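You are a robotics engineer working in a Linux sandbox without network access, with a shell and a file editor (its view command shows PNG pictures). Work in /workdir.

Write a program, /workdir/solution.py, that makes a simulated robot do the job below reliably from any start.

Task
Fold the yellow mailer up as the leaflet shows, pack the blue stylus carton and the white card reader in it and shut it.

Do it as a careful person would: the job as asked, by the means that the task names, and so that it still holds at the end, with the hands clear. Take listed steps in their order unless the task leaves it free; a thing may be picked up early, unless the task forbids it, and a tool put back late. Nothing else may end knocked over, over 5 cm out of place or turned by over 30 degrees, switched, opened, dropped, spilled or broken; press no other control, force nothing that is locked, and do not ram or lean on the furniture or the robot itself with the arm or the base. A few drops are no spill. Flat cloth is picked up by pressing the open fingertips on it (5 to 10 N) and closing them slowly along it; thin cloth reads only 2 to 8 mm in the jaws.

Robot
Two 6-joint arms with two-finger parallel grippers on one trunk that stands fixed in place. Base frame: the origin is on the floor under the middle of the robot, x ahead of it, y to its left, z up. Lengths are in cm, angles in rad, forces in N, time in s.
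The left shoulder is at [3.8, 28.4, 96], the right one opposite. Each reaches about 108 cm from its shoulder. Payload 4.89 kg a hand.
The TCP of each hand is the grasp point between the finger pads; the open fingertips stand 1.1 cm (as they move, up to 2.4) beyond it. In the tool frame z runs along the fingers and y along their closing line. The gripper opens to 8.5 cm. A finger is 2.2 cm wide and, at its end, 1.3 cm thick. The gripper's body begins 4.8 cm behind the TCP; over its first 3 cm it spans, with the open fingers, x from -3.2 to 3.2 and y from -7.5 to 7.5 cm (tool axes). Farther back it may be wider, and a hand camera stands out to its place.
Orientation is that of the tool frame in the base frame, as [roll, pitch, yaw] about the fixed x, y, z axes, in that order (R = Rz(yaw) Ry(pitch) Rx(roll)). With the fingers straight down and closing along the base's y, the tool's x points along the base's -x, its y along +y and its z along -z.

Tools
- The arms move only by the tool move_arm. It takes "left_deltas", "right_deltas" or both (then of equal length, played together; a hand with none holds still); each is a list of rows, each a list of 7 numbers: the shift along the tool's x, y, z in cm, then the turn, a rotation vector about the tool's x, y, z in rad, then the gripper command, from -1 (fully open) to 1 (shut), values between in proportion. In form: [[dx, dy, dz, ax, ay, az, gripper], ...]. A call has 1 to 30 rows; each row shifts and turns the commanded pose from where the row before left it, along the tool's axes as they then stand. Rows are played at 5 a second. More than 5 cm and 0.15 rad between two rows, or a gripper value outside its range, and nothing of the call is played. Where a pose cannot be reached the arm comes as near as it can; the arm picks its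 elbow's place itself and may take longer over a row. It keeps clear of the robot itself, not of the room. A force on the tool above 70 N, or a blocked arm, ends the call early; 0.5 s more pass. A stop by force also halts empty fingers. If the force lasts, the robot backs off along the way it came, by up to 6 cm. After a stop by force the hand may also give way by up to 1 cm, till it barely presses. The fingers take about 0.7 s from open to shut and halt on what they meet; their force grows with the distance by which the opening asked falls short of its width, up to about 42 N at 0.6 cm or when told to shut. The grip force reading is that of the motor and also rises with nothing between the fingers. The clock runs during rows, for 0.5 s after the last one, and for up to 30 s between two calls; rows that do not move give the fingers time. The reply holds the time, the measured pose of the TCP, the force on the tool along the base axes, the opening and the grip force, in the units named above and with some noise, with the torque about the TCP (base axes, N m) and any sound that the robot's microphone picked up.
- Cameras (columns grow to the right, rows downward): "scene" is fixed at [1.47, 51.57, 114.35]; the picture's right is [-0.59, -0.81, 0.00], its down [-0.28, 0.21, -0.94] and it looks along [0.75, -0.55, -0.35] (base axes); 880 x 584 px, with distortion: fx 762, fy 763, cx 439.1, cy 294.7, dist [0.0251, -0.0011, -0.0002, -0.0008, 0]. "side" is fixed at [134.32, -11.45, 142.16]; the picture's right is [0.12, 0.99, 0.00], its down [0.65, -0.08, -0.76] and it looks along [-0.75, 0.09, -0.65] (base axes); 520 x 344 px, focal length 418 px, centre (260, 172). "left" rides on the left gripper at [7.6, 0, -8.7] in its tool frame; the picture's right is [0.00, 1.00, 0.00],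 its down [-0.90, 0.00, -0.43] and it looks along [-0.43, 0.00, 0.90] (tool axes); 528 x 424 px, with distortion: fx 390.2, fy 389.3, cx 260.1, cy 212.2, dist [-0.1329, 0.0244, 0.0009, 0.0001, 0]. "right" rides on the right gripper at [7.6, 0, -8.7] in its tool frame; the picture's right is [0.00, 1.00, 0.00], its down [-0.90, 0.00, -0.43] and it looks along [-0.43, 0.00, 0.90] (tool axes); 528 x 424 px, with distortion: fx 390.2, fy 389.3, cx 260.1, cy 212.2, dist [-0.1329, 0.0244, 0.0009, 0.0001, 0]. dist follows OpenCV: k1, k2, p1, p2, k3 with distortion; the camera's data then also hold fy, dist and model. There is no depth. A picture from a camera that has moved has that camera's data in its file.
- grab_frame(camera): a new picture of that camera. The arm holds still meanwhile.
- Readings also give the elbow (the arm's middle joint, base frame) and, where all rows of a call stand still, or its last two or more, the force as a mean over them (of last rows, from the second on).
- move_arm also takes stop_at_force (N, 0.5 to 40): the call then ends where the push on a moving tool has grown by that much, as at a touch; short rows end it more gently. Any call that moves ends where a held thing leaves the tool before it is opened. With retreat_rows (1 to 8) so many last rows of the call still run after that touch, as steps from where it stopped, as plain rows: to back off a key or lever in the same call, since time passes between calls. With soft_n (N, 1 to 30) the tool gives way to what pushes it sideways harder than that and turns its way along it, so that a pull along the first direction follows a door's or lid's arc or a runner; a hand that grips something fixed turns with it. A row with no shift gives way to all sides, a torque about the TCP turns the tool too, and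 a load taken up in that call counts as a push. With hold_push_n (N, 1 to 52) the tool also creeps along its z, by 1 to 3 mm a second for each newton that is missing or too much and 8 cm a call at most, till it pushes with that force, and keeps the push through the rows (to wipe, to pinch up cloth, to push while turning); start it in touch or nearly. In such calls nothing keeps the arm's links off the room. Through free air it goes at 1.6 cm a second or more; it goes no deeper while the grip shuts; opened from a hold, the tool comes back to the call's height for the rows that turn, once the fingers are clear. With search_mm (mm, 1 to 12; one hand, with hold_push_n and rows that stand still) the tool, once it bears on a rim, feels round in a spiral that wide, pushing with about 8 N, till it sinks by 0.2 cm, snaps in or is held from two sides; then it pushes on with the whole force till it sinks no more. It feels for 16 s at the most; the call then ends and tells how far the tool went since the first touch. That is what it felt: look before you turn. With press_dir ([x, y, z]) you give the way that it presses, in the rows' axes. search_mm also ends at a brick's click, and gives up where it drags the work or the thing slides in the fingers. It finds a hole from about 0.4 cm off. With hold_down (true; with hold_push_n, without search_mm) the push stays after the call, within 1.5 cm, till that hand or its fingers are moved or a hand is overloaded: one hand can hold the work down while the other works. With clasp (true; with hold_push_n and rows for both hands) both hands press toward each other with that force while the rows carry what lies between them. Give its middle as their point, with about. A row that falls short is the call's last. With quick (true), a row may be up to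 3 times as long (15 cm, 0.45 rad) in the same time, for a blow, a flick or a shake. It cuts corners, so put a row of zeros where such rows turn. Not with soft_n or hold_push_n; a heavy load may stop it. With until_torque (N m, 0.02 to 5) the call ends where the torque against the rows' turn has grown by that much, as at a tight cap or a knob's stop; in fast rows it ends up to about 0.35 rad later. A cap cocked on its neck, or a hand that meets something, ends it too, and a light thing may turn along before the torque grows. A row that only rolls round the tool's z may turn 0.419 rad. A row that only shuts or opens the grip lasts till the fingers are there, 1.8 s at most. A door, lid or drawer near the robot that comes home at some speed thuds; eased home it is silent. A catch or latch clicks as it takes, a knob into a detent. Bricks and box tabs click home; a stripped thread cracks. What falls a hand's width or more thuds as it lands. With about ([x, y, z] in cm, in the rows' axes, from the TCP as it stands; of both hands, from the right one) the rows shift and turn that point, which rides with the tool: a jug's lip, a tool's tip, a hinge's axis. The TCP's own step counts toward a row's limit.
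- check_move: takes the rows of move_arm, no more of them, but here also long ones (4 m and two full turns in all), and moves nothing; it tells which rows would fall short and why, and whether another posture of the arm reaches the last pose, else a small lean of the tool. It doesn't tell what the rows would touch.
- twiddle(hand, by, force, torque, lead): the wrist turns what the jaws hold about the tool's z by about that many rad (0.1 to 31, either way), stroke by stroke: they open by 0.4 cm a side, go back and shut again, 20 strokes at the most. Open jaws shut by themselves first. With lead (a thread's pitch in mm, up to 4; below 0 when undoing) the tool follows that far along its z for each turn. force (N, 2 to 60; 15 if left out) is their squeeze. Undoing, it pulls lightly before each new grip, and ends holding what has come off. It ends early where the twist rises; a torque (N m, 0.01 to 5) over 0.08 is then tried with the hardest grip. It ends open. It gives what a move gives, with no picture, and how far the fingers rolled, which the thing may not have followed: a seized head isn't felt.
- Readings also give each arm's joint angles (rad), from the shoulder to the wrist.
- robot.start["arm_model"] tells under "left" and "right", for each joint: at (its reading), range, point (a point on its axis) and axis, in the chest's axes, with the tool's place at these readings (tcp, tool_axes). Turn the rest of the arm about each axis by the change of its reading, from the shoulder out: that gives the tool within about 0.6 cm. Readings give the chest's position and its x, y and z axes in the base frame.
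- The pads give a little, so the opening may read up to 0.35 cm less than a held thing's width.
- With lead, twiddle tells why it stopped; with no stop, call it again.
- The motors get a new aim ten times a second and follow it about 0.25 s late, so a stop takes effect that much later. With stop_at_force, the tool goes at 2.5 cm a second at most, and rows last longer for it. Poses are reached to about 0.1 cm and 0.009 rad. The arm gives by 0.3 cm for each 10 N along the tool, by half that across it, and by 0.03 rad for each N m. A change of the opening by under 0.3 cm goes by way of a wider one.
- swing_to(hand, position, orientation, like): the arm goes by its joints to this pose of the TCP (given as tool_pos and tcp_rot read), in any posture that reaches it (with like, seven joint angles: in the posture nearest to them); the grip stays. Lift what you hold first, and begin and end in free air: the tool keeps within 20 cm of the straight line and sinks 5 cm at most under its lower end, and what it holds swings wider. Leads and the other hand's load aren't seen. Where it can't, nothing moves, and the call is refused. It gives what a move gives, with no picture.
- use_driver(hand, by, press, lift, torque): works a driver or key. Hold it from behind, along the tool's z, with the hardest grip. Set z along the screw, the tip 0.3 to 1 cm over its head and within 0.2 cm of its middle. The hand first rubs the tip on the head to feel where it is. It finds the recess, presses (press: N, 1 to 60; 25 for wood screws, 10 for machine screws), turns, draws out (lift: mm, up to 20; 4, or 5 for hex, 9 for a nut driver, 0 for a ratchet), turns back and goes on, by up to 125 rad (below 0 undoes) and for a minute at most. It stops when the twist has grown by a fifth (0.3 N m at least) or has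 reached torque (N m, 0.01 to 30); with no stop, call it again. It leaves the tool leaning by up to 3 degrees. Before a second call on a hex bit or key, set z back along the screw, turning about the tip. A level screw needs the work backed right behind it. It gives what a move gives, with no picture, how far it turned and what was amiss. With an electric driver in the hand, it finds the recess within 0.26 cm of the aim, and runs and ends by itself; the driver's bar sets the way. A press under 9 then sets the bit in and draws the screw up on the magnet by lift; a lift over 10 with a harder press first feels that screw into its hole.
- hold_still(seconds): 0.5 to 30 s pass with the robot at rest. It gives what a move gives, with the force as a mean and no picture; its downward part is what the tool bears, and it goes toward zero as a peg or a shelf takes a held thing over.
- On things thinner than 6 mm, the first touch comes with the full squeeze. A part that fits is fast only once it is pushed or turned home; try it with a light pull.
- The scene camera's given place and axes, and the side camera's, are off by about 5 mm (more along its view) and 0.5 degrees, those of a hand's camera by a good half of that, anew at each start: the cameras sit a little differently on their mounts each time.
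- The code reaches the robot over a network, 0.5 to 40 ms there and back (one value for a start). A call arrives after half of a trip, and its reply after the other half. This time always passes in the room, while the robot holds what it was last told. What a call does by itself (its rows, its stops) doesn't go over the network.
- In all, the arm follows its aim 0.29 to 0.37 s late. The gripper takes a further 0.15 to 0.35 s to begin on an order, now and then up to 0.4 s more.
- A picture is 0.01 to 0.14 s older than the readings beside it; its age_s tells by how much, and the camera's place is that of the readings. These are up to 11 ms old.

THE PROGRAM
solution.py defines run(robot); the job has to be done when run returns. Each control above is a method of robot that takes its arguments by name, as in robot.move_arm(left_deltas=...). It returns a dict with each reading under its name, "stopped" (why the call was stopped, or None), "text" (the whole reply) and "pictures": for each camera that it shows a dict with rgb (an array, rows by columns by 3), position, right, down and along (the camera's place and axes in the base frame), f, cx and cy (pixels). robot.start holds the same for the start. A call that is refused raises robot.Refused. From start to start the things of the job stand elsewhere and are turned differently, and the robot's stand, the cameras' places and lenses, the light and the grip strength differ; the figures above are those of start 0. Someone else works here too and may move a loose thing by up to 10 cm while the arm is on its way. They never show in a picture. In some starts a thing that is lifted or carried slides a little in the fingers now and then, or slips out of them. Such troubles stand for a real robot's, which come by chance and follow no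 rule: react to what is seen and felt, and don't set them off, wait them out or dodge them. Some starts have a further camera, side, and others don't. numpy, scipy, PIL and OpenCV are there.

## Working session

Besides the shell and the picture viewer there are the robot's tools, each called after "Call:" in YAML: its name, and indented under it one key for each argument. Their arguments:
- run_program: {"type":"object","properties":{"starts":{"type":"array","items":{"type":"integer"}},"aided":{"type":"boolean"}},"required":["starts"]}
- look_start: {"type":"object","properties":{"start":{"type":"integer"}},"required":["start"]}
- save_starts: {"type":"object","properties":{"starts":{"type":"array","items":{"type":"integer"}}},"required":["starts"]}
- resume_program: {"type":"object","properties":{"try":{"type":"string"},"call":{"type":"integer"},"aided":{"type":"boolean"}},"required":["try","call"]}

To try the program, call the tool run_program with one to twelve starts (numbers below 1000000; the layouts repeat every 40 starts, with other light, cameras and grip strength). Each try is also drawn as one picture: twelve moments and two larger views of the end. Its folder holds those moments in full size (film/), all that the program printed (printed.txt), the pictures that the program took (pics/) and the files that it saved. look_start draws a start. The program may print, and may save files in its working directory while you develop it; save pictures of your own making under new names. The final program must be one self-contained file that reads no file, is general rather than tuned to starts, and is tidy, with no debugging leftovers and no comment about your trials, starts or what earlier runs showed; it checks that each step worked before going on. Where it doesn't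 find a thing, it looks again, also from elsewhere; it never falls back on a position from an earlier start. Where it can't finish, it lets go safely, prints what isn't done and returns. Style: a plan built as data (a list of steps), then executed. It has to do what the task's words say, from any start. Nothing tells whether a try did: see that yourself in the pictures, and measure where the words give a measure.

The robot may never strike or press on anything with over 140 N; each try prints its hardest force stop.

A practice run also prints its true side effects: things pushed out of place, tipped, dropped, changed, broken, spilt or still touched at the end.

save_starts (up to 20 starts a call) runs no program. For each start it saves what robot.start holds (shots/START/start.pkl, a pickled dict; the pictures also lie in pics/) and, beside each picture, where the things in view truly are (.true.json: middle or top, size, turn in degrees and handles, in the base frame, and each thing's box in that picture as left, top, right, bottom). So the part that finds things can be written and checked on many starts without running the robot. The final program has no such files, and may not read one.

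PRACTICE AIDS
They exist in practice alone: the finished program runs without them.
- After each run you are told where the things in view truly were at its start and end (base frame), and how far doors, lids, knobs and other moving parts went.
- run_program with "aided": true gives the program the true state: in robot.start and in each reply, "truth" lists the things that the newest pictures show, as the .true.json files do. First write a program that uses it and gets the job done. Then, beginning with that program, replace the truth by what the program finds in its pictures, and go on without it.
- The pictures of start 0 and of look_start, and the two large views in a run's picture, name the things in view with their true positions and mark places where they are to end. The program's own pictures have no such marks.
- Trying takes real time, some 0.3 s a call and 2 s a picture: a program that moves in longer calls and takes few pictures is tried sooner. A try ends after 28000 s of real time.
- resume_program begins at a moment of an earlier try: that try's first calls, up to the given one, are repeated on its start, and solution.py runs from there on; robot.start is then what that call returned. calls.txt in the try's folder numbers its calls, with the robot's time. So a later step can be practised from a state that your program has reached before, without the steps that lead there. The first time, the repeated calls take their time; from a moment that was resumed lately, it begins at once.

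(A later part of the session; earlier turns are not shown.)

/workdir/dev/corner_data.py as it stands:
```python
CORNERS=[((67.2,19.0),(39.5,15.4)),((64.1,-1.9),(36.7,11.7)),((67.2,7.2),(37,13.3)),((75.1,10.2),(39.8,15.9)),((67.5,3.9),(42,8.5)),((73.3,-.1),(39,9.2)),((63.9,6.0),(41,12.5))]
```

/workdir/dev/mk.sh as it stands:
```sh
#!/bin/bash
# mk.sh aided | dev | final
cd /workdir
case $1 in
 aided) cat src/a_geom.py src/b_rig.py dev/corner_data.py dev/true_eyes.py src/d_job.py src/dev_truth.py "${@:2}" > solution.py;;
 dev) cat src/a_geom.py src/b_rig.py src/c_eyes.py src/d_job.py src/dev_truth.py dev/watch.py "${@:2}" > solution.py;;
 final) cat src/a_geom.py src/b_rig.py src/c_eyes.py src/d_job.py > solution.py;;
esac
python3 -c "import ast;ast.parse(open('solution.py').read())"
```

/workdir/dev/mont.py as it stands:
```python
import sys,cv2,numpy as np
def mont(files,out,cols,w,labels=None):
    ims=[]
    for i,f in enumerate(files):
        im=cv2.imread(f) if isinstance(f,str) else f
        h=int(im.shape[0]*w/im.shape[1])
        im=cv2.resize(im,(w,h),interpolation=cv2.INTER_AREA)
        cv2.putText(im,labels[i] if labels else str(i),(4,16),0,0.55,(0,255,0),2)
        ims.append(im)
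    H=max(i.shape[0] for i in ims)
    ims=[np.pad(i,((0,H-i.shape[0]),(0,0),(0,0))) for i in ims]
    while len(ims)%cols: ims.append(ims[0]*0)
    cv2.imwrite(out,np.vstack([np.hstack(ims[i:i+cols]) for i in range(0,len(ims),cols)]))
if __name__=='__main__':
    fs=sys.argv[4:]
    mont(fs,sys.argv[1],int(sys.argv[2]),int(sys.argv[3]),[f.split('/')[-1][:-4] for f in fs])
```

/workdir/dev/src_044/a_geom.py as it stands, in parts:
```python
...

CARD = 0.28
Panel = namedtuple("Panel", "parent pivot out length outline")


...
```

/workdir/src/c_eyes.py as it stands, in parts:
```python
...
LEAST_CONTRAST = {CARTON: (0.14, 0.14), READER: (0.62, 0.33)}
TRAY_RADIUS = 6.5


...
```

```bash
cd /workdir && python3 - <<'E'
import re
p='src/c_eyes.py'; s=open(p).read(); s=s.replace("TRAY_RADIUS = 6.5\n",""); open(p,'w').write(s)
p='src/a_geom.py'; s=open(p).read(); s=s.replace("CARD = 0.28\n","CARD = 0.28\nTRAY_RADIUS = 6.5  # a thing this near the mailer's middle lies in its tray\n"); open(p,'w').write(s)
E
awk 'length>100' src/[abcd]_*.py; export OMP_NUM_THREADS=1; (time python3 dev/fake.py 8 46.2 15.8 v) 2>&1 | tail -40; cat dev/x1base.py dev/who.py dev/trace.py dev/watch.py src/dev_truth.py; nproc
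```

```text
find the blank and the things t=7 calls=3 pics=5
   slid [66.36 10.8  74.  ] -43.0
   slid [64.25 15.25 74.  ] -85.3
   slid [64.2  15.74 74.  ] -89.52999999999999
lay the blank square t=46 calls=18 pics=13
take its measure t=80 calls=30 pics=23
      pry/stroke 416 hands (np.float64(1.4363540153377716), 'box', 'cam')
      overfold/stroke 426 hands (np.float64(1.3773615995521007), 'body0', 'cam')
raise the front wall t=134 calls=52 pics=27
      swing_back_up 470 -1 hits lid pad- -0.2
raise the back wall t=238 calls=89 pics=32
turn the right ears in t=283 calls=106 pics=35
turn the left ears in t=328 calls=123 pics=38
roll the left wall over its ears t=413 calls=153 pics=43
roll the right wall over its ears t=479 calls=178 pics=47
      release 702 1 hits lid outer- -0.5
      release 702 1 hits tuck outer- -0.5
pack the stylus carton t=572 calls=223 pics=59
pack the card reader t=600 calls=235 pics=64
      fold_wing 822 -1 hits wingL link+ -0.5
fold the tuck flap and the left wing t=647 calls=253 pics=67
      fold_wing 822 1 hits wingR link- -0.5
fold the right wing t=680 calls=268 pics=70
tuck the lid in t=717 calls=282 pics=73
The mailer is folded, packed and shut.
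GAPS pry 412 left stretch 1.3; raise_back 498 left stretch 1.9; overfold 425 left stretch 1.9; set_upright 548 left stretch 1.6; set_upright 551 left stretch 1.6

real	1m12.575s
user	1m12.161s
sys	0m0.180s
_trace(['shut','press_lid','centre_carton'])
_MODE=[]
_run3=_run
def _run(robot):
    c=robot.T['yellow mailer']['centre'][:2]; _MODE.append(min(_WHO,key=lambda k:norm(np.subtract(_WHO[k],c)))); print('mode',_MODE); _run3(robot)
_off=carton_offset
def carton_offset(*a):
    o=_off(*a); return None if o is None else o+.8*(_MODE[0]=='offset')
_lock=Job.lock
def _lock2(s,side):
    if _MODE[0]!='nolock' or side in _MODE: return _lock(s,side)
    _MODE.append(side); s.stroke(side,[opened(s.aim(side),3)]*3); s.travel(side,shifted(s.aim(side),vec(0,-2,8)),speed=BRISK)
Job.lock=_lock2
_co=carry_out
def carry_out(job,step):
    if _MODE[0]=='slide' and step.title.startswith(('pack the stylus','roll the left')):
        job.bench=job.bench.moved(*((-2,-5,0) if 'roll' in step.title else (2,5,0))); job.lay_square(); job.rig.robot.show('slid')
    return _co(job,step)
import sys; sys.path[:0]=['/workdir/dev','/workdir/src']
from lay import truth
print('_WHO=',{a.split(':')[1]:truth(int(a.split(':')[0])%40)['yellow mailer']['centre'][:2] for a in sys.argv[1:]})


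# ---- DEV: trace chosen actions call by call; wait at the end
def _trace(names):
    on=[]; plain=Rig.play
    def play(s,paths,speed,**o):
        r=plain(s,paths,speed,**o)
        if on and speed<4 and 'yellow mailer' in s.robot.T:
            job=on[-1]; k=list(paths)[0]
            s.robot.show(f"  {NAME[k][0]} F{np.round(job.mailer.R.T@vec(*s.reading[NAME[k]+'_ft_force']))}"+(' STOP' if r else ''))
        return r
    Rig.play=play
    def wrap_(n):
        f=getattr(Job,n)
        def g(job,*a):
            on.append(job)
            try: return f(job,*a)
            finally: on.pop()
        setattr(Job,n,g)
    for n in names: wrap_(n)
_run2=_run
def _run(robot):
    _run2(robot)
    if 'yellow mailer' in robot.T:
        for _ in range(2): robot.hold_still(seconds=30)
        robot.show('after 60 s')


# ---- DEV: compare the eyes with the truth
def _watch():
    import time
    S={}
    v0,r0,c0,f0,sp0,co0,off0=Eyes.view,Eyes.refit,Eyes.calibrate,Eyes.find_blank,spotted,carry_out,carton_offset
    KEY={CARTON:'blue stylus carton',READER:'white card reader'}
    def view(s,side):
        v=v0(s,side); spy=S['spy']=s.rig.robot
        v.rec=dict(n=spy.n,side=side,hands=[[*s.rig.pose(k).p,*s.rig.pose(k).R.ravel(),s.rig.pose(k).width] for k in NAME]); spy.log('view',[v.rec]); return v
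    def cmp(s,views,m,tag,force=False):
        spy=s.rig.robot
        if 'yellow mailer' not in spy.T: return
        if m is None: print('   LOST',tag,spy.n); return
        t=spy.mailer(); d=t.R.T@(m.origin-t.origin); a=agreement(views,m,1 if s.calibrated else 4)
        bad=[f"{nm(n)}{m.folds[n]:.0f}/{t.folds[n]:.0f}" for n in CREASES if abs(m.folds[n]-t.folds[n])>(25 if n[0] in('top','inner') and t.folds[n]>60 else 5) and abs(m.folds[n]-t.folds[n]-S.get(n,0))>3 and not S.update({n:m.folds[n]-t.folds[n]})]
        lim=.22 if s.calibrated else 1.0
        if force or bad or a<.8 or abs(d[:2]).max()>lim or abs(wrap(m.yaw-t.yaw))>1.3: print(f"   eye#{spy.n} {tag} a{a:.2f} d({d[0]:.2f},{d[1]:.2f},{d[2]:.2f},{wrap(m.yaw-t.yaw):.1f})",*bad)
    def refit(s,views,mailer,expected):
        m=r0(s,views,mailer,expected); spy=s.rig.robot
        spy.log('refit',[v.rec for v in views],mailer,expected,expected=dict(expected),errors=dict(s.errors))
        if 'yellow mailer' in spy.T: spy.show('')
        cmp(s,views,m,str(len(views))); return m
    def calibrate(s,views,mailer):
        s.rig.robot.log('calibrate',[v.rec for v in views],mailer); m=c0(s,views,mailer); cmp(s,[v.remounted(s.errors[v.side]) for v in views],m,'cal'); return m
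    def find_blank(s,views,guess):
        m=f0(s,views,guess); s.rig.robot.log('survey',[v.rec for v in views]); cmp(s,views,m,'survey'); return m
    def spotted_(views,item,tray,around,radius):
        p=sp0(views,item,tray,around,radius); spy=S['spy']; spy.log('find',[v.rec for v in views],None,(),item,around=around,radius=radius); t=spy.T.get(KEY[item])
        if t:
            c=vec(*t['centre'][:2],t['foot_top_z'][1]); was=S.get(item)
            if was is None or norm(c-was)>.5: S[item]=c; print('   ',item.name[:6],c,t['yaw'],*(('tilt',t['tilt']) if t['tilt'] else ()),*(('own',spy.mailer().R.T@(c-spy.mailer().origin)) if radius==6 else ()))
            if p is None:
                if len(views)==1: print('   not seen',item.name,spy.n,radius)
            elif norm(p.middle-c)>(1.5 if radius>6 else .35): print('   item err',item.name,spy.n,p.middle-c)
        return p
    def off(view,hand,depth):
        o=off0(view,hand,depth); t=S['spy'].T.get(KEY[CARTON])
        if t: print('    offset',o and round(o,2),'true',hand.R.T@(vec(*t['centre'])-hand.p),t['tilt'])
        return o
    def carry(job,step):
        r=co0(job,step)
        if step is PLAN[0]: print('corner',job.corner)
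        return r
    Eyes.view,Eyes.refit,Eyes.calibrate,Eyes.find_blank=view,refit,calibrate,find_blank
    globals().update(spotted=spotted_,carry_out=carry,carton_offset=off)
_watch()


import pickle
np.set_printoptions(precision=2,suppress=True,linewidth=170)
TN={'front wall':'front','back wall':'back','lid':'lid','tuck flap':'tuck'}
for _s in NAME:
    for _a,_b in(('front ear',)*2,('back ear',)*2,('outer wall','outer'),('wall top','top'),('inner wall','inner'),('lid wing','wing')): TN[NAME[_s]+' '+_a]=(_b,_s)
def nm(n): return n if isinstance(n,str) else ''.join(w[0] if ' ' in n[0] else w for w in n[0].split())+'LR'[n[1]>0]
def true_mailer(T,old=None):
    t=T['yellow mailer']
    m=Mailer([*t['centre'][:2],74.0],t['yaw'],(old.folds if old else {})|{v:T[k]['now'] for k,v in TN.items() if k in T})
    return m
class Spy:
    def __init__(s,robot):
        s.r=robot; s.start=robot.start; s.Refused=robot.Refused; s.T={}; s.fresh=set(); s.n=0; s.last={}; s.at=(0,)*5; s.L=[]; s.t=0; s.said=''; s.take(robot.start)
    def take(s,rep):
        if rep.get('truth'):
            s.fresh=set()
            for t in rep['truth']:
                if not t['name'].startswith(('yellow mailer','blue stylus','white card','leaflet')): continue
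                k=t['name'].replace('yellow mailer ',''); s.T[k]=t; s.fresh.add(k)
        s.t=rep.get('t',s.t)
        for l in rep.get('text','').split('\n'):
            if l and not l.startswith(('left_','right_','t:','chest','truth','taken')) and 'joints allow' not in l and 'as much as was asked' not in l and 'left the tool' not in l and l!=s.said: s.said=l if 'so far' in l else s.said; print('   !',s.n,l.replace('out of reach, approached as far as the arm can','OOR')[:170])
        return rep
    def __getattr__(s,k):
        f=getattr(s.r,k)
        def g(**kw):
            s.n+=1; return s.take(f(**kw))
        return g
    def again(s,job): s.r.start=job.rig.reading; return s.r
    def mailer(s,old=None): return true_mailer(s.T,old)
    def log(s,kind,views,mailer=None,working=(),item=None,**kw):
        s.L.append(dict(kind=kind,views=views,before=mailer and (list(mailer.origin),mailer.yaw,dict(mailer.folds)),working=tuple(working),item=item and item.name,T=dict(s.T),fresh=set(s.fresh),n=s.n,t=s.t,**kw))
        pickle.dump(s.L,open('log.pkl','wb'))
    def show(s,tag=''):
        t=s.T['yellow mailer']; here=(*t['centre'],t['yaw'],t['tilt']); moved=max(np.abs(np.subtract(here,s.at))/(.25,.25,.15,1.5,1.5))>1
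        if moved: s.at=here
        txt=' '.join(f"{nm(v)}={s.T[k]['now']:.0f}" for k,v in TN.items() if k in s.T and abs(s.T[k]['now']-s.last.get(k,0))>1.5 and not s.last.update({k:s.T[k]['now']}))
        if txt or moved or tag: print(f'#{s.n} t{s.t:.0f}',tag,txt,*(('@',*here) if moved else ()))
_run=run
def run(robot): _run(Spy(robot))
1
```

```bash
cd /workdir && dev/mk.sh final && cp solution.py dev/sol_045.py && cp -r src dev/src_045
```

```text
(no output)
```

Call:
run_program:
  starts: [51,52,54,55,56,57]

```text
start 51: the program ran to its end; ended at 805 s after 329 calls; force stops 0; side effects: none; picture: runs/045_start51/film.png
truly, at the start (base frame, cm): yellow mailer middle [65.8, -1.5, 74.1], turned -55.0 degrees; blue stylus carton middle [97.1, -13.8, 74.8], turned 170.0 degrees; yellow mailer inside top [66.2, -1.3, 74.3], turned -55.0 degrees; white card reader middle [87.0, -22.3, 74.8], turned 51.0 degrees; yellow mailer left inner wall middle [55.4, 13.3, 74.1], turned to -0.0 degrees (shut 90.0, open 0.0); yellow mailer left wall top middle [57.2, 10.7, 74.1], turned to -0.0 degrees (shut 90.0, open 0.0); yellow mailer left back ear middle [66.1, 11.8, 74.1], turned to 0.0 degrees (shut 90.0, open 0.0); yellow mailer left outer wall middle [59.1, 8.1, 74.1], turned to -0.0 degrees (shut 90.0, open 0.0); yellow mailer left lid wing middle [73.2, 15.7, 74.1], turned to 0.0 degrees (shut 90.0, open 0.0); yellow mailer left front ear middle [53.2, 2.7, 74.1], turned to -0.0 degrees (shut 90.0, open 0.0); yellow mailer back wall middle [72.4, 3.1, 74.1], turned to -0.0 degrees (shut 90.0, open 0.0); yellow mailer lid middle [78.9, 7.7, 74.1], turned to -0.0 degrees (shut 90.0, open 0.0); magnifying glass middle [62.9,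 -60.1, 82.9], turned -131.0 degrees; yellow mailer right front ear middle [65.6, -14.9, 74.1], turned to -0.0 degrees (shut 90.0, open 0.0); yellow mailer front wall middle [59.3, -6.2, 74.1], turned to 0.0 degrees (shut 90.0, open 0.0); yellow mailer tuck flap middle [85.0, 12.0, 74.1], turned to -0.0 degrees (shut 90.0, open 0.0)
truly, at the end (base frame, cm): yellow mailer middle [56.4, 11.9, 74.1], turned -90.0 degrees; blue stylus carton middle [54.6, 11.9, 75.1], turned -89.0 degrees; yellow mailer inside top [56.8, 11.9, 74.3], turned -90.0 degrees; white card reader middle [59.1, 11.9, 75.1], turned 90.0 degrees; yellow mailer left wall top middle [56.5, 20.4, 80.0], turned to 88.3 degrees (shut 90.0, open 0.0); yellow mailer right wall top middle [56.4, 3.4, 80.0], turned to 89.3 degrees (shut 90.0, open 0.0); yellow mailer left front ear middle [53.3, 20.4, 77.1], turned to 89.4 degrees (shut 90.0, open 0.0); yellow mailer right front ear middle [53.2, 3.4, 77.1], turned to 89.4 degrees (shut 90.0, open 0.0); yellow mailer left lid wing middle [56.6, 19.7, 77.6], turned to 88.9 degrees (shut 90.0, open 0.0); yellow mailer right lid wing middle [56.5, 4.2, 77.6], turned to 89.0 degrees (shut 90.0, open 0.0); yellow mailer left outer wall middle [56.5, 20.8, 77.1], turned to 89.5 degrees (shut 90.0, open 0.0); yellow mailer left inner wall middle [56.5, 20.1, 77.2], turned to 91.0 degrees (shut 90.0, open 0.0); yellow mailer right outer wall middle [56.4, 3.1, 77.1], turned to 89.5 degrees (shut 90.0, open 0.0); yellow mailer right inner wall middle [56.4, 3.8, 77.1], turned to 90.0 degrees (shut 90.0, open 0.0); yellow mailer lid middle [56.5, 11.9, 79.7], turned to 91.5 degrees (shut 90.0, open 0.0); yellow mailer left back ear middle [59.3, 20.4, 76.9],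 turned to 89.4 degrees (shut 90.0, open 0.0)
truly, parts that move: yellow mailer left inner wall turns from 90 (shut) to 0 (open) degrees: -0 at the start, -0.1 to 134.3 on the way, 91 at the end; yellow mailer left wall top turns from 90 (shut) to 0 (open) degrees: -0 at the start, -0 to 90.3 on the way, 88.3 at the end; yellow mailer left back ear turns from 90 (shut) to 0 (open) degrees: 0 at the start, -22.9 to 157 on the way, 89.4 at the end; yellow mailer left outer wall turns from 90 (shut) to 0 (open) degrees: -0 at the start, -0 to 90.5 on the way, 89.5 at the end; yellow mailer left lid wing turns from 90 (shut) to 0 (open) degrees: 0 at the start, 0 to 142.4 on the way, 88.9 at the end; yellow mailer left front ear turns from 90 (shut) to 0 (open) degrees: -0 at the start, -68.2 to 158.2 on the way, 89.4 at the end; yellow mailer back wall turns from 90 (shut) to 0 (open) degrees: -0 at the start, -0 to 147.6 on the way, 91.1 at the end; yellow mailer lid turns from 90 (shut) to 0 (open) degrees: -0 at the start, -1.6 to 91.8 on the way, 91.5 at the end
The mailer is folded, packed and shut.

start 52: the program ran to its end; ended at 938 s after 376 calls; force stops 0; side effects: none; picture: runs/045_start52/film.png
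truly, at the start (base frame, cm): yellow mailer middle [67.7, 2.1, 74.1], turned 170.0 degrees; blue stylus carton middle [88.4, -10.8, 74.8], turned 49.0 degrees; yellow mailer inside top [67.6, 1.7, 74.3], turned 170.0 degrees; white card reader middle [87.8, -28.4, 74.8], turned 59.0 degrees; yellow mailer right front ear middle [58.5, 11.7, 74.1], turned to -0.0 degrees (shut 90.0, open 0.0); yellow mailer right wall top middle [52.9, 4.7, 74.1], turned to -0.0 degrees (shut 90.0, open 0.0); yellow mailer right inner wall middle [49.9, 5.2, 74.1], turned to 0.0 degrees (shut 90.0, open 0.0); yellow mailer right outer wall middle [56.1, 4.1, 74.1], turned to -0.0 degrees (shut 90.0, open 0.0); yellow mailer tuck flap middle [63.6, -21.1, 74.1], turned to -0.0 degrees (shut 90.0, open 0.0); yellow mailer front wall middle [69.1, 10.0, 74.1], turned to 0.0 degrees (shut 90.0, open 0.0); magnifying glass middle [66.5, -63.7, 82.9], turned -131.0 degrees; yellow mailer right back ear middle [55.8, -3.9, 74.1], turned to 0.0 degrees (shut 90.0, open 0.0); yellow mailer left lid wing middle [74.6, -15.4, 74.1], turned to 0.0 degrees (shut 90.0, open 0.0); yellow mailer lid middle [64.9, -13.7, 74.1], turned to -0.0 degrees (shut 90.0, open 0.0); paperback middle [89.5, -66.9, 90.9], turned -135.0 degrees; yellow mailer back wall middle [66.3, -5.9, 74.1], turned to -0.0 degrees (shut 90.0, open 0.0)
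truly, at the end (base frame, cm): yellow mailer middle [60.1, 8.5, 74.1], turned -87.0 degrees; blue stylus carton middle [57.3, 7.3, 75.1], turned 98.0 degrees; yellow mailer inside top [60.5, 8.5, 74.3], turned -87.0 degrees; white card reader middle [61.2, 8.0, 75.1], turned 102.0 degrees; yellow mailer right wall top middle [60.5, 0.0, 80.0], turned to 87.9 degrees (shut 90.0, open 0.0); yellow mailer left wall top middle [59.6, 17.0, 80.0], turned to 88.8 degrees (shut 90.0, open 0.0); yellow mailer right front ear middle [57.3, -0.2, 77.1], turned to 89.4 degrees (shut 90.0, open 0.0); yellow mailer left front ear middle [56.4, 16.9, 77.1], turned to 89.4 degrees (shut 90.0, open 0.0); yellow mailer right lid wing middle [60.9, 0.8, 78.5], turned to 88.7 degrees (shut 90.0, open 0.0); yellow mailer left lid wing middle [60.1, 16.3, 78.5], turned to 88.7 degrees (shut 90.0, open 0.0); yellow mailer right outer wall middle [60.5, -0.3, 77.1], turned to 89.5 degrees (shut 90.0, open 0.0); yellow mailer left outer wall middle [59.6, 17.4, 77.1], turned to 89.5 degrees (shut 90.0, open 0.0); yellow mailer right inner wall middle [60.5, 0.4, 77.2], turned to 91.4 degrees (shut 90.0, open 0.0); yellow mailer left inner wall middle [59.7, 16.7, 77.1], turned to 90.5 degrees (shut 90.0, open 0.0); yellow mailer tuck flap middle [55.4, 8.3, 78.7], turned to 88.2 degrees (shut 90.0, open 0.0); yellow mailer lid middle [60.8, 8.6, 80.6], turned to 87.5 degrees (shut 90.0, open 0.0)
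truly, parts that move: yellow mailer right front ear turns from 90 (shut) to 0 (open) degrees: -0 at the start, -65.7 to 152.4 on the way, 89.4 at the end; yellow mailer right wall top turns from 90 (shut) to 0 (open) degrees: -0 at the start, -0 to 92.1 on the way, 87.9 at the end; yellow mailer right inner wall turns from 90 (shut) to 0 (open) degrees: 0 at the start, 0 to 138.5 on the way, 91.4 at the end; yellow mailer right outer wall turns from 90 (shut) to 0 (open) degrees: -0 at the start, -4.2 to 90.5 on the way, 89.5 at the end; yellow mailer tuck flap turns from 90 (shut) to 0 (open) degrees: -0 at the start, -3 to 109.8 on the way, 88.2 at the end; yellow mailer front wall turns from 90 (shut) to 0 (open) degrees: 0 at the start, -0.1 to 157.3 on the way, 83.5 at the end; yellow mailer right back ear turns from 90 (shut) to 0 (open) degrees: 0 at the start, -23.6 to 152.3 on the way, 89.4 at the end; yellow mailer left lid wing turns from 90 (shut) to 0 (open) degrees: 0 at the start, -0.8 to 138.7 on the way, 88.7 at the end
The mailer is folded, packed and shut.

start 54: the program ran to its end; ended at 895 s after 359 calls; force stops 0; side effects: none; picture: runs/045_start54/film.png
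truly, at the start (base frame, cm): yellow mailer middle [72.5, -3.7, 74.1], turned -47.0 degrees; blue stylus carton middle [102.8, -3.6, 74.8], turned -25.0 degrees; yellow mailer inside top [72.8, -3.5, 74.3], turned -47.0 degrees; white card reader middle [94.9, -10.9, 74.8], turned 53.0 degrees; yellow mailer right front ear middle [73.9, -17.0, 74.1], turned to -0.0 degrees (shut 90.0, open 0.0); yellow mailer left inner wall middle [60.2, 9.6, 74.1], turned to -0.0 degrees (shut 90.0, open 0.0); yellow mailer right inner wall middle [84.8, -17.1, 74.1], turned to -0.0 degrees (shut 90.0, open 0.0); yellow mailer left wall top middle [62.3, 7.3, 74.1], turned to -0.0 degrees (shut 90.0, open 0.0); magnifying glass middle [70.0, -60.1, 82.9], turned -131.0 degrees; yellow mailer right wall top middle [82.6, -14.8, 74.1], turned to -0.0 degrees (shut 90.0, open 0.0); yellow mailer left back ear middle [71.0, 9.5, 74.1], turned to 0.0 degrees (shut 90.0, open 0.0); yellow mailer right outer wall middle [80.4, -12.4, 74.1], turned to -0.0 degrees (shut 90.0, open 0.0); yellow mailer left outer wall middle [64.5, 4.9, 74.1], turned to -0.0 degrees (shut 90.0, open 0.0); yellow mailer left lid wing middle [77.6, 14.3, 74.1], turned to 0.0 degrees (shut 90.0, open 0.0); yellow mailer front wall middle [66.6, -9.2, 74.1], turned to 0.0 degrees (shut 90.0, open 0.0); paperback middle [93.1, -63.3, 90.9], turned -135.0 degrees
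truly, at the end (base frame, cm): yellow mailer middle [62.2, 11.2, 74.1], turned -84.0 degrees; blue stylus carton middle [59.8, 10.3, 75.1], turned 98.0 degrees; yellow mailer inside top [62.6, 11.3, 74.3], turned -84.0 degrees; white card reader middle [63.7, 10.8, 75.1], turned 103.0 degrees; yellow mailer left wall top middle [61.3, 19.7, 80.0], turned to 90.2 degrees (shut 90.0, open 0.0); yellow mailer right wall top middle [63.0, 2.7, 80.0], turned to 89.4 degrees (shut 90.0, open 0.0); yellow mailer right front ear middle [59.8, 2.4, 77.1], turned to 89.4 degrees (shut 90.0, open 0.0); yellow mailer left front ear middle [58.1, 19.4, 77.1], turned to 89.4 degrees (shut 90.0, open 0.0); yellow mailer left lid wing middle [61.5, 18.9, 77.6], turned to 89.2 degrees (shut 90.0, open 0.0); yellow mailer left outer wall middle [61.3, 20.0, 77.1], turned to 89.5 degrees (shut 90.0, open 0.0); yellow mailer right lid wing middle [63.0, 3.5, 77.6], turned to 88.9 degrees (shut 90.0, open 0.0); yellow mailer left inner wall middle [61.4, 19.3, 77.1], turned to 89.1 degrees (shut 90.0, open 0.0); yellow mailer right outer wall middle [63.0, 2.4, 77.1], turned to 89.5 degrees (shut 90.0, open 0.0); yellow mailer right inner wall middle [63.0, 3.1, 77.1], turned to 89.9 degrees (shut 90.0, open 0.0); yellow mailer lid middle [62.2, 11.2, 79.7], turned to 91.6 degrees (shut 90.0, open 0.0); yellow mailer left back ear middle [64.2, 20.0, 76.9], turned to 89.4 degrees (shut 90.0, open 0.0)
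truly, parts that move: yellow mailer right front ear turns from 90 (shut) to 0 (open) degrees: -0 at the start, -67.5 to 152.3 on the way, 89.4 at the end; yellow mailer left inner wall turns from 90 (shut) to 0 (open) degrees: -0 at the start, -0 to 137.6 on the way, 89.1 at the end; yellow mailer right inner wall turns from 90 (shut) to 0 (open) degrees: -0 at the start, -0 to 138.2 on the way, 89.9 at the end; yellow mailer left wall top turns from 90 (shut) to 0 (open) degrees: -0 at the start, -0 to 92.1 on the way, 90.2 at the end; yellow mailer right wall top turns from 90 (shut) to 0 (open) degrees: -0 at the start, -0.1 to 93 on the way, 89.4 at the end; yellow mailer left back ear turns from 90 (shut) to 0 (open) degrees: 0 at the start, -23.8 to 158.3 on the way, 89.4 at the end; yellow mailer right outer wall turns from 90 (shut) to 0 (open) degrees: -0 at the start, -6.2 to 90.4 on the way, 89.5 at the end; yellow mailer left outer wall turns from 90 (shut) to 0 (open) degrees: -0 at the start, -0 to 90.4 on the way, 89.5 at the end
The mailer is folded, packed and shut.

start 55: the program ran to its end; ended at 843 s after 346 calls; force stops 0; side effects: none; picture: runs/045_start55/film.png
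truly, at the start (base frame, cm): yellow mailer middle [69.5, 9.8, 74.1], turned -33.0 degrees; blue stylus carton middle [94.6, -6.0, 74.8], turned 139.0 degrees; yellow mailer inside top [69.7, 10.2, 74.3], turned -33.0 degrees; white card reader middle [91.3, -13.5, 74.8], turned -163.0 degrees; yellow mailer left lid wing middle [69.9, 28.6, 74.1], turned to 0.0 degrees (shut 90.0, open 0.0); yellow mailer left back ear middle [64.7, 22.3, 74.1], turned to 0.0 degrees (shut 90.0, open 0.0); yellow mailer lid middle [78.1, 23.2, 74.1], turned to -0.0 degrees (shut 90.0, open 0.0); yellow mailer back wall middle [73.8, 16.6, 74.1], turned to -0.0 degrees (shut 90.0, open 0.0); yellow mailer tuck flap middle [82.2, 29.5, 74.1], turned to -0.0 degrees (shut 90.0, open 0.0); leaflet middle [94.2, 36.6, 87.3], turned -54.0 degrees; yellow mailer left outer wall middle [59.6, 16.2, 74.1], turned to -0.0 degrees (shut 90.0, open 0.0); yellow mailer left wall top middle [56.9, 18.0, 74.1], turned to -0.0 degrees (shut 90.0, open 0.0); yellow mailer left inner wall middle [54.2, 19.7, 74.1], turned to -0.0 degrees (shut 90.0, open 0.0); yellow mailer right lid wing middle [86.4, 17.9, 74.1], turned to 0.0 degrees (shut 90.0, open 0.0); yellow mailer right front ear middle [74.2, -2.7, 74.1], turned to -0.0 degrees (shut 90.0, open 0.0); yellow mailer right back ear middle [82.8, 10.6, 74.1], turned to 0.0 degrees (shut 90.0, open 0.0)
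truly, at the end (base frame, cm): yellow mailer middle [60.8, 15.3, 74.1], turned -90.0 degrees; blue stylus carton middle [58.9, 15.3, 75.1], turned -92.0 degrees; yellow mailer inside top [61.2, 15.3, 74.3], turned -90.0 degrees; white card reader middle [63.3, 15.3, 75.1], turned -89.0 degrees; yellow mailer right wall top middle [60.9, 6.8, 80.0], turned to 88.1 degrees (shut 90.0, open 0.0); yellow mailer left wall top middle [60.8, 23.9, 80.0], turned to 83.6 degrees (shut 90.0, open 0.0); yellow mailer right front ear middle [57.7, 6.8, 77.2], turned to 89.4 degrees (shut 90.0, open 0.0); yellow mailer left front ear middle [57.5, 23.8, 77.2], turned to 89.4 degrees (shut 90.0, open 0.0); yellow mailer right lid wing middle [61.0, 7.6, 77.6], turned to 88.9 degrees (shut 90.0, open 0.0); yellow mailer right outer wall middle [60.9, 6.5, 77.1], turned to 89.5 degrees (shut 90.0, open 0.0); yellow mailer right inner wall middle [60.9, 7.2, 77.2], turned to 91.2 degrees (shut 90.0, open 0.0); yellow mailer left lid wing middle [60.9, 23.1, 77.6], turned to 89.0 degrees (shut 90.0, open 0.0); yellow mailer left outer wall middle [60.8, 24.2, 77.1], turned to 89.5 degrees (shut 90.0, open 0.0); yellow mailer left inner wall middle [60.8, 23.5, 77.2], turned to 95.6 degrees (shut 90.0, open 0.0); yellow mailer lid middle [60.9, 15.3, 79.7], turned to 91.8 degrees (shut 90.0, open 0.0); yellow mailer right back ear middle [63.8, 6.9, 76.9], turned to 89.4 degrees (shut 90.0, open 0.0)
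truly, parts that move: yellow mailer left lid wing turns from 90 (shut) to 0 (open) degrees: 0 at the start, 0 to 141 on the way, 89 at the end; yellow mailer left back ear turns from 90 (shut) to 0 (open) degrees: 0 at the start, -23.4 to 156.7 on the way, 89.5 at the end; yellow mailer lid turns from 90 (shut) to 0 (open) degrees: -0 at the start, -3.2 to 92.1 on the way, 91.8 at the end; yellow mailer back wall turns from 90 (shut) to 0 (open) degrees: -0 at the start, -0 to 147.9 on the way, 90.9 at the end; yellow mailer tuck flap turns from 90 (shut) to 0 (open) degrees: -0 at the start, -3.4 to 110.3 on the way, 87.6 at the end; yellow mailer left outer wall turns from 90 (shut) to 0 (open) degrees: -0 at the start, -0 to 90.5 on the way, 89.5 at the end; yellow mailer left wall top turns from 90 (shut) to 0 (open) degrees: -0 at the start, -0.1 to 85.5 on the way, 83.6 at the end; yellow mailer left inner wall turns from 90 (shut) to 0 (open) degrees: -0 at the start, -0.1 to 135.8 on the way, 95.6 at the end
The mailer is folded, packed and shut.

start 56: the program ran to its end; ended at 893 s after 367 calls; force stops 0; side effects: none; picture: runs/045_start56/film.png
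truly, at the start (base frame, cm): yellow mailer middle [66.6, 16.9, 74.1], turned 157.0 degrees; blue stylus carton middle [97.2, 2.7, 74.8], turned -16.0 degrees; yellow mailer inside top [66.5, 16.5, 74.3], turned 157.0 degrees; white card reader middle [91.3, -20.6, 74.8], turned -126.0 degrees; yellow mailer tuck flap middle [57.5, -4.7, 74.1], turned to -0.0 degrees (shut 90.0, open 0.0); yellow mailer right front ear middle [59.8, 28.4, 74.1], turned to -0.0 degrees (shut 90.0, open 0.0); yellow mailer left lid wing middle [69.4, -1.6, 74.1], turned to 0.0 degrees (shut 90.0, open 0.0); yellow mailer front wall middle [69.7, 24.3, 74.1], turned to 0.0 degrees (shut 90.0, open 0.0); yellow mailer right outer wall middle [55.8, 21.5, 74.1], turned to -0.0 degrees (shut 90.0, open 0.0); yellow mailer lid middle [60.4, 2.2, 74.1], turned to -0.0 degrees (shut 90.0, open 0.0); yellow mailer right wall top middle [52.8, 22.7, 74.1], turned to -0.0 degrees (shut 90.0, open 0.0); yellow mailer right inner wall middle [49.9, 24.0, 74.1], turned to -0.0 degrees (shut 90.0, open 0.0); yellow mailer left front ear middle [79.6, 20.0, 74.1], turned to -0.0 degrees (shut 90.0, open 0.0); yellow mailer right back ear middle [53.6, 13.8, 74.1], turned to 0.0 degrees (shut 90.0, open 0.0); yellow mailer left back ear middle [73.4, 5.4, 74.1], turned to 0.0 degrees (shut 90.0, open 0.0); yellow mailer back wall middle [63.5, 9.5, 74.1], turned to -0.0 degrees (shut 90.0, open 0.0)
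truly, at the end (base frame, cm): yellow mailer middle [60.3, 17.4, 74.1], turned -93.0 degrees; blue stylus carton middle [58.8, 17.5, 75.1], turned 88.0 degrees; yellow mailer inside top [60.7, 17.3, 74.3], turned -93.0 degrees; white card reader middle [62.7, 17.3, 75.1], turned -93.0 degrees; yellow mailer left wall top middle [60.7, 25.9, 80.0], turned to 87.3 degrees (shut 90.0, open 0.0); yellow mailer right wall top middle [59.8, 8.8, 80.0], turned to 86.6 degrees (shut 90.0, open 0.0); yellow mailer left front ear middle [57.5, 26.0, 77.1], turned to 89.4 degrees (shut 90.0, open 0.0); yellow mailer right front ear middle [56.6, 9.0, 77.1], turned to 89.4 degrees (shut 90.0, open 0.0); yellow mailer left lid wing middle [60.8, 25.1, 77.6], turned to 89.0 degrees (shut 90.0, open 0.0); yellow mailer left outer wall middle [60.7, 26.2, 77.1], turned to 89.5 degrees (shut 90.0, open 0.0); yellow mailer left inner wall middle [60.7, 25.5, 77.2], turned to 92.0 degrees (shut 90.0, open 0.0); yellow mailer right lid wing middle [60.0, 9.6, 77.6], turned to 88.9 degrees (shut 90.0, open 0.0); yellow mailer right outer wall middle [59.8, 8.5, 77.1], turned to 89.5 degrees (shut 90.0, open 0.0); yellow mailer right inner wall middle [59.8, 9.2, 77.2], turned to 92.7 degrees (shut 90.0, open 0.0); yellow mailer lid middle [60.3, 17.4, 79.7], turned to 91.5 degrees (shut 90.0, open 0.0); yellow mailer front wall middle [54.8, 17.6, 77.0], turned to 83.3 degrees (shut 90.0, open 0.0)
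truly, parts that move: yellow mailer tuck flap turns from 90 (shut) to 0 (open) degrees: -0 at the start, -3.1 to 116.1 on the way, 87.9 at the end; yellow mailer right front ear turns from 90 (shut) to 0 (open) degrees: -0 at the start, -58.8 to 151.8 on the way, 89.4 at the end; yellow mailer left lid wing turns from 90 (shut) to 0 (open) degrees: 0 at the start, 0 to 140.4 on the way, 89 at the end; yellow mailer front wall turns from 90 (shut) to 0 (open) degrees: 0 at the start, 0 to 155.4 on the way, 83.3 at the end; yellow mailer right outer wall turns from 90 (shut) to 0 (open) degrees: -0 at the start, -4 to 90.4 on the way, 89.5 at the end; yellow mailer lid turns from 90 (shut) to 0 (open) degrees: -0 at the start, -2.2 to 91.6 on the way, 91.5 at the end; yellow mailer right wall top turns from 90 (shut) to 0 (open) degrees: -0 at the start, -0.5 to 90.4 on the way, 86.6 at the end; yellow mailer right inner wall turns from 90 (shut) to 0 (open) degrees: -0 at the start, -0 to 134.3 on the way, 92.7 at the end
pack the stylus carton: the stylus carton has moved
The mailer is folded, packed and shut.

start 57: the program ran to its end; ended at 805 s after 336 calls; force stops 0; side effects: none; picture: runs/045_start57/film.png
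truly, at the start (base frame, cm): yellow mailer middle [69.0, 7.1, 74.1], turned -96.0 degrees; blue stylus carton middle [84.9, -17.3, 74.8], turned 129.0 degrees; yellow mailer inside top [69.4, 7.0, 74.3], turned -96.0 degrees; white card reader middle [102.9, -6.2, 74.8], turned -56.0 degrees; yellow mailer left inner wall middle [70.8, 25.1, 74.1], turned to -0.0 degrees (shut 90.0, open 0.0); yellow mailer left wall top middle [70.5, 22.0, 74.1], turned to -0.0 degrees (shut 90.0, open 0.0); yellow mailer left outer wall middle [70.2, 18.8, 74.1], turned to -0.0 degrees (shut 90.0, open 0.0); yellow mailer left back ear middle [77.9, 17.0, 74.1], turned to 0.0 degrees (shut 90.0, open 0.0); yellow mailer left front ear middle [62.2, 18.5, 74.1], turned to -0.0 degrees (shut 90.0, open 0.0); yellow mailer left lid wing middle [85.9, 15.3, 74.1], turned to 0.0 degrees (shut 90.0, open 0.0); yellow mailer back wall middle [77.0, 6.3, 74.1], turned to -0.0 degrees (shut 90.0, open 0.0); yellow mailer front wall middle [61.0, 7.9, 74.1], turned to 0.0 degrees (shut 90.0, open 0.0); magnifying glass middle [66.5, -56.6, 82.9], turned -131.0 degrees; yellow mailer lid middle [84.9, 5.5, 74.1], turned to -0.0 degrees (shut 90.0, open 0.0); leaflet middle [101.7, 31.0, 87.3], turned -37.0 degrees; paperback middle [89.5, -59.8, 90.9], turned -135.0 degrees
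truly, at the end (base frame, cm): yellow mailer middle [60.8, 15.8, 74.1], turned -90.0 degrees; blue stylus carton middle [59.2, 15.6, 75.1], turned -88.0 degrees; yellow mailer inside top [61.2, 15.8, 74.3], turned -90.0 degrees; white card reader middle [63.6, 15.6, 75.1], turned -90.0 degrees; yellow mailer right wall top middle [60.8, 7.2, 80.0], turned to 87.7 degrees (shut 90.0, open 0.0); yellow mailer left wall top middle [60.8, 24.3, 80.0], turned to 87.7 degrees (shut 90.0, open 0.0); yellow mailer right front ear middle [57.6, 7.2, 77.1], turned to 89.4 degrees (shut 90.0, open 0.0); yellow mailer left front ear middle [57.6, 24.3, 77.1], turned to 89.4 degrees (shut 90.0, open 0.0); yellow mailer left lid wing middle [61.0, 23.5, 77.6], turned to 89.0 degrees (shut 90.0, open 0.0); yellow mailer right lid wing middle [61.0, 8.0, 77.6], turned to 89.1 degrees (shut 90.0, open 0.0); yellow mailer right outer wall middle [60.8, 6.9, 77.1], turned to 89.5 degrees (shut 90.0, open 0.0); yellow mailer left outer wall middle [60.8, 24.6, 77.1], turned to 89.5 degrees (shut 90.0, open 0.0); yellow mailer right inner wall middle [60.8, 7.6, 77.2], turned to 91.6 degrees (shut 90.0, open 0.0); yellow mailer left inner wall middle [60.8, 23.9, 77.2], turned to 91.6 degrees (shut 90.0, open 0.0); yellow mailer lid middle [60.9, 15.8, 79.7], turned to 91.8 degrees (shut 90.0, open 0.0); yellow mailer right back ear middle [63.7, 7.2, 76.9], turned to 89.4 degrees (shut 90.0, open 0.0)
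truly, parts that move: yellow mailer left inner wall turns from 90 (shut) to 0 (open) degrees: -0 at the start, -0.1 to 132.1 on the way, 91.6 at the end; yellow mailer left wall top turns from 90 (shut) to 0 (open) degrees: -0 at the start, -0 to 89.8 on the way, 87.7 at the end; yellow mailer left outer wall turns from 90 (shut) to 0 (open) degrees: -0 at the start, -0.1 to 90.4 on the way, 89.5 at the end; yellow mailer left back ear turns from 90 (shut) to 0 (open) degrees: 0 at the start, -22.5 to 156.1 on the way, 89.4 at the end; yellow mailer left front ear turns from 90 (shut) to 0 (open) degrees: -0 at the start, -63.6 to 157.5 on the way, 89.4 at the end; yellow mailer left lid wing turns from 90 (shut) to 0 (open) degrees: 0 at the start, 0 to 142.4 on the way, 89 at the end; yellow mailer back wall turns from 90 (shut) to 0 (open) degrees: -0 at the start, -0 to 147.4 on the way, 90.8 at the end; yellow mailer front wall turns from 90 (shut) to 0 (open) degrees: 0 at the start, 0 to 156.7 on the way, 83.4 at the end
The mailer is folded, packed and shut.
```

View /workdir/runs/045_start52/film.png

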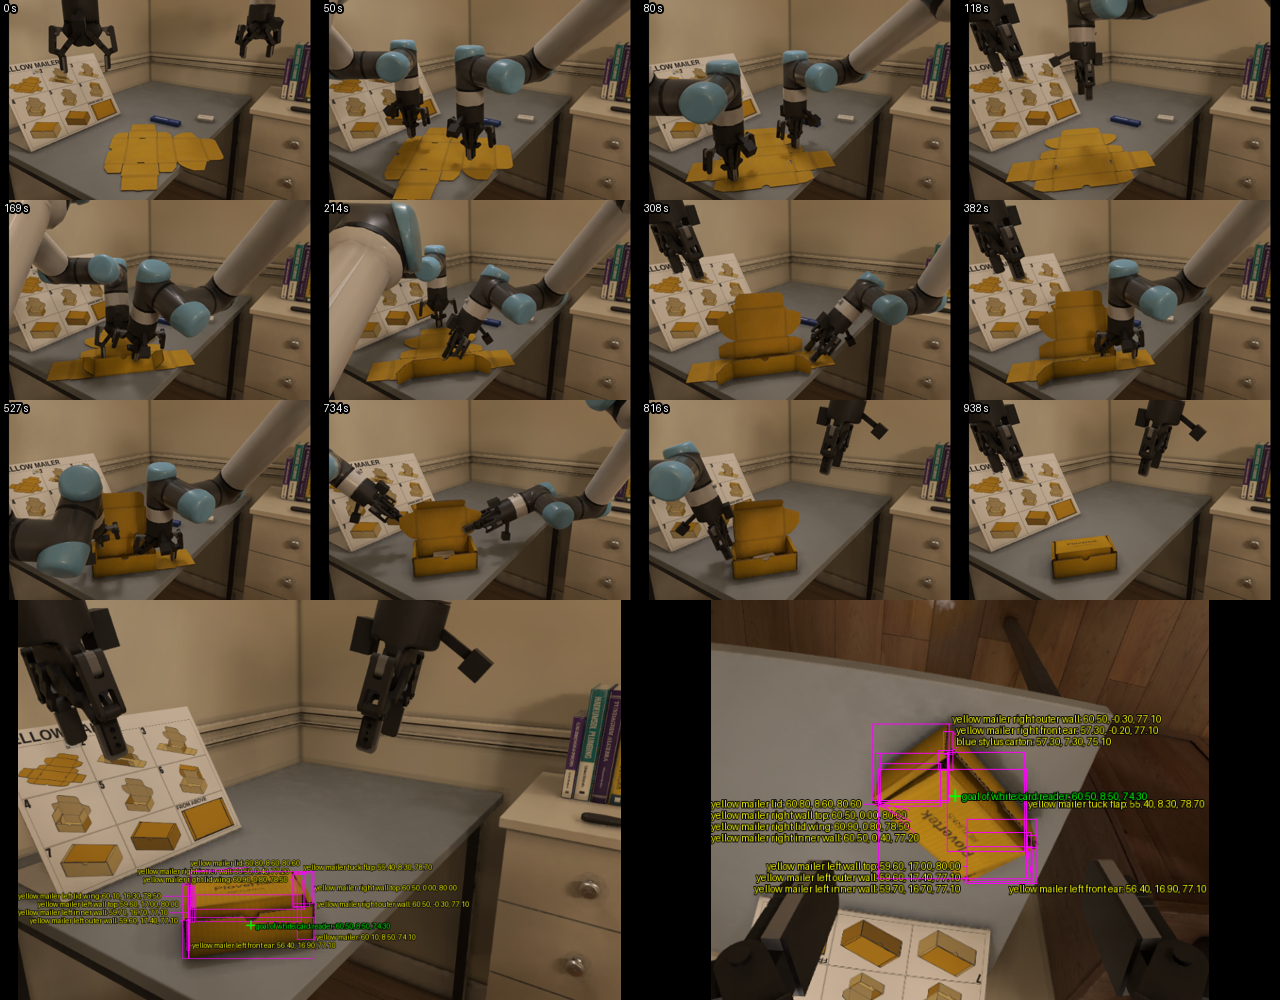

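```bash
cd /workdir; ls runs/045_start52 runs/045_start52/film; ls runs/045_start52/pics | grep png | tail -30; tail -50 runs/045_start52/calls.txt | cut -c1-220
```

```text
runs/045_start52:
calls.txt
film
film.png
pics
printed.txt
solution.py

runs/045_start52/film:
00_0s.png
01_50s.png
02_80s.png
03_118s.png
04_169s.png
05_214s.png
06_308s.png
07_382s.png
08_527s.png
09_734s.png
10_816s.png
11_938s.png
264_right.png
286_left.png
287_right.png
289_right.png
294_left.png
296_right.png
303_right.png
309_right.png
311_left.png
312_right.png
314_right.png
319_left.png
327_right.png
329_left.png
330_right.png
334_left.png
351_left.png
352_right.png
357_left.png
369_left.png
370_right.png
376_right.png
389_left.png
390_right.png
396_right.png
408_left.png
409_right.png
415_right.png
427_left.png
428_right.png
327 820.1 s move_arm
328 824.8 s move_arm
329 828.0 s move_arm
330 830.9 s move_arm
331 834.8 s move_arm
332 837.4 s move_arm
333 838.9 s move_arm
334 841.6 s move_arm
335 842.8 s move_arm
336 844.3 s move_arm
337 845.7 s move_arm
338 848.0 s move_arm
339 848.0 s grab_frame
340 848.1 s grab_frame
341 854.4 s move_arm
342 855.6 s move_arm
343 856.9 s move_arm
344 859.2 s move_arm
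345 859.2 s grab_frame
346 862.7 s move_arm
347 868.4 s move_arm
348 875.1 s move_arm
349 878.6 s move_arm
350 883.3 s move_arm
351 884.9 s move_arm
352 887.4 s move_arm
353 888.6 s move_arm
354 890.0 s move_arm
355 891.5 s move_arm
356 893.8 s move_arm
357 893.8 s grab_frame
358 893.9 s grab_frame
359 901.3 s move_arm
360 902.4 s move_arm
361 903.7 s move_arm
362 905.8 s move_arm
363 905.8 s grab_frame
364 909.3 s move_arm
365 911.4 s move_arm
366 918.8 s move_arm
367 922.3 s move_arm
368 927.0 s move_arm
369 928.7 s move_arm
370 931.2 s move_arm
371 932.3 s move_arm
372 933.8 s move_arm
373 935.3 s move_arm
374 937.5 s move_arm
375 937.6 s grab_frame
376 937.6 s grab_frame
```

```bash
cd /workdir && cat runs/045_start52/printed.txt; grep -n grab runs/045_start52/calls.txt | tail -28 | tr '\n' ';'; cd runs/045_start52/pics && python3 /workdir/dev/mont.py /tmp/m.png 4 400 309_right.png 311_left.png 312_right.png 334_left.png 351_left.png 352_right.png 357_left.png 369_left.png 370_right.png 376_right.png 389_left.png 390_right.png 396_right.png 408_left.png 409_right.png 428_right.png
```

```text
The mailer is folded, packed and shut.
242:242 623.6 s grab_frame;244:244 632.9 s grab_frame;249:249 642.4 s grab_frame;251:251 647.3 s grab_frame;257:257 660.5 s grab_frame;263:263 674.4 s grab_frame;265:265 678.1 s grab_frame;266:266 678.1 s grab_frame;268:268 681.3 s grab_frame;273:273 691.0 s grab_frame;280:280 707.4 s grab_frame;282:282 711.3 s grab_frame;283:283 711.4 s grab_frame;287:287 719.0 s grab_frame;303:303 762.3 s grab_frame;304:304 762.3 s grab_frame;308:308 774.0 s grab_frame;320:320 804.9 s grab_frame;321:321 805.0 s grab_frame;326:326 815.7 s grab_frame;339:339 848.0 s grab_frame;340:340 848.1 s grab_frame;345:345 859.2 s grab_frame;357:357 893.8 s grab_frame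;358:358 893.9 s grab_frame;363:363 905.8 s grab_frame;375:375 937.6 s grab_frame;376:376 937.6 s grab_frame;
```

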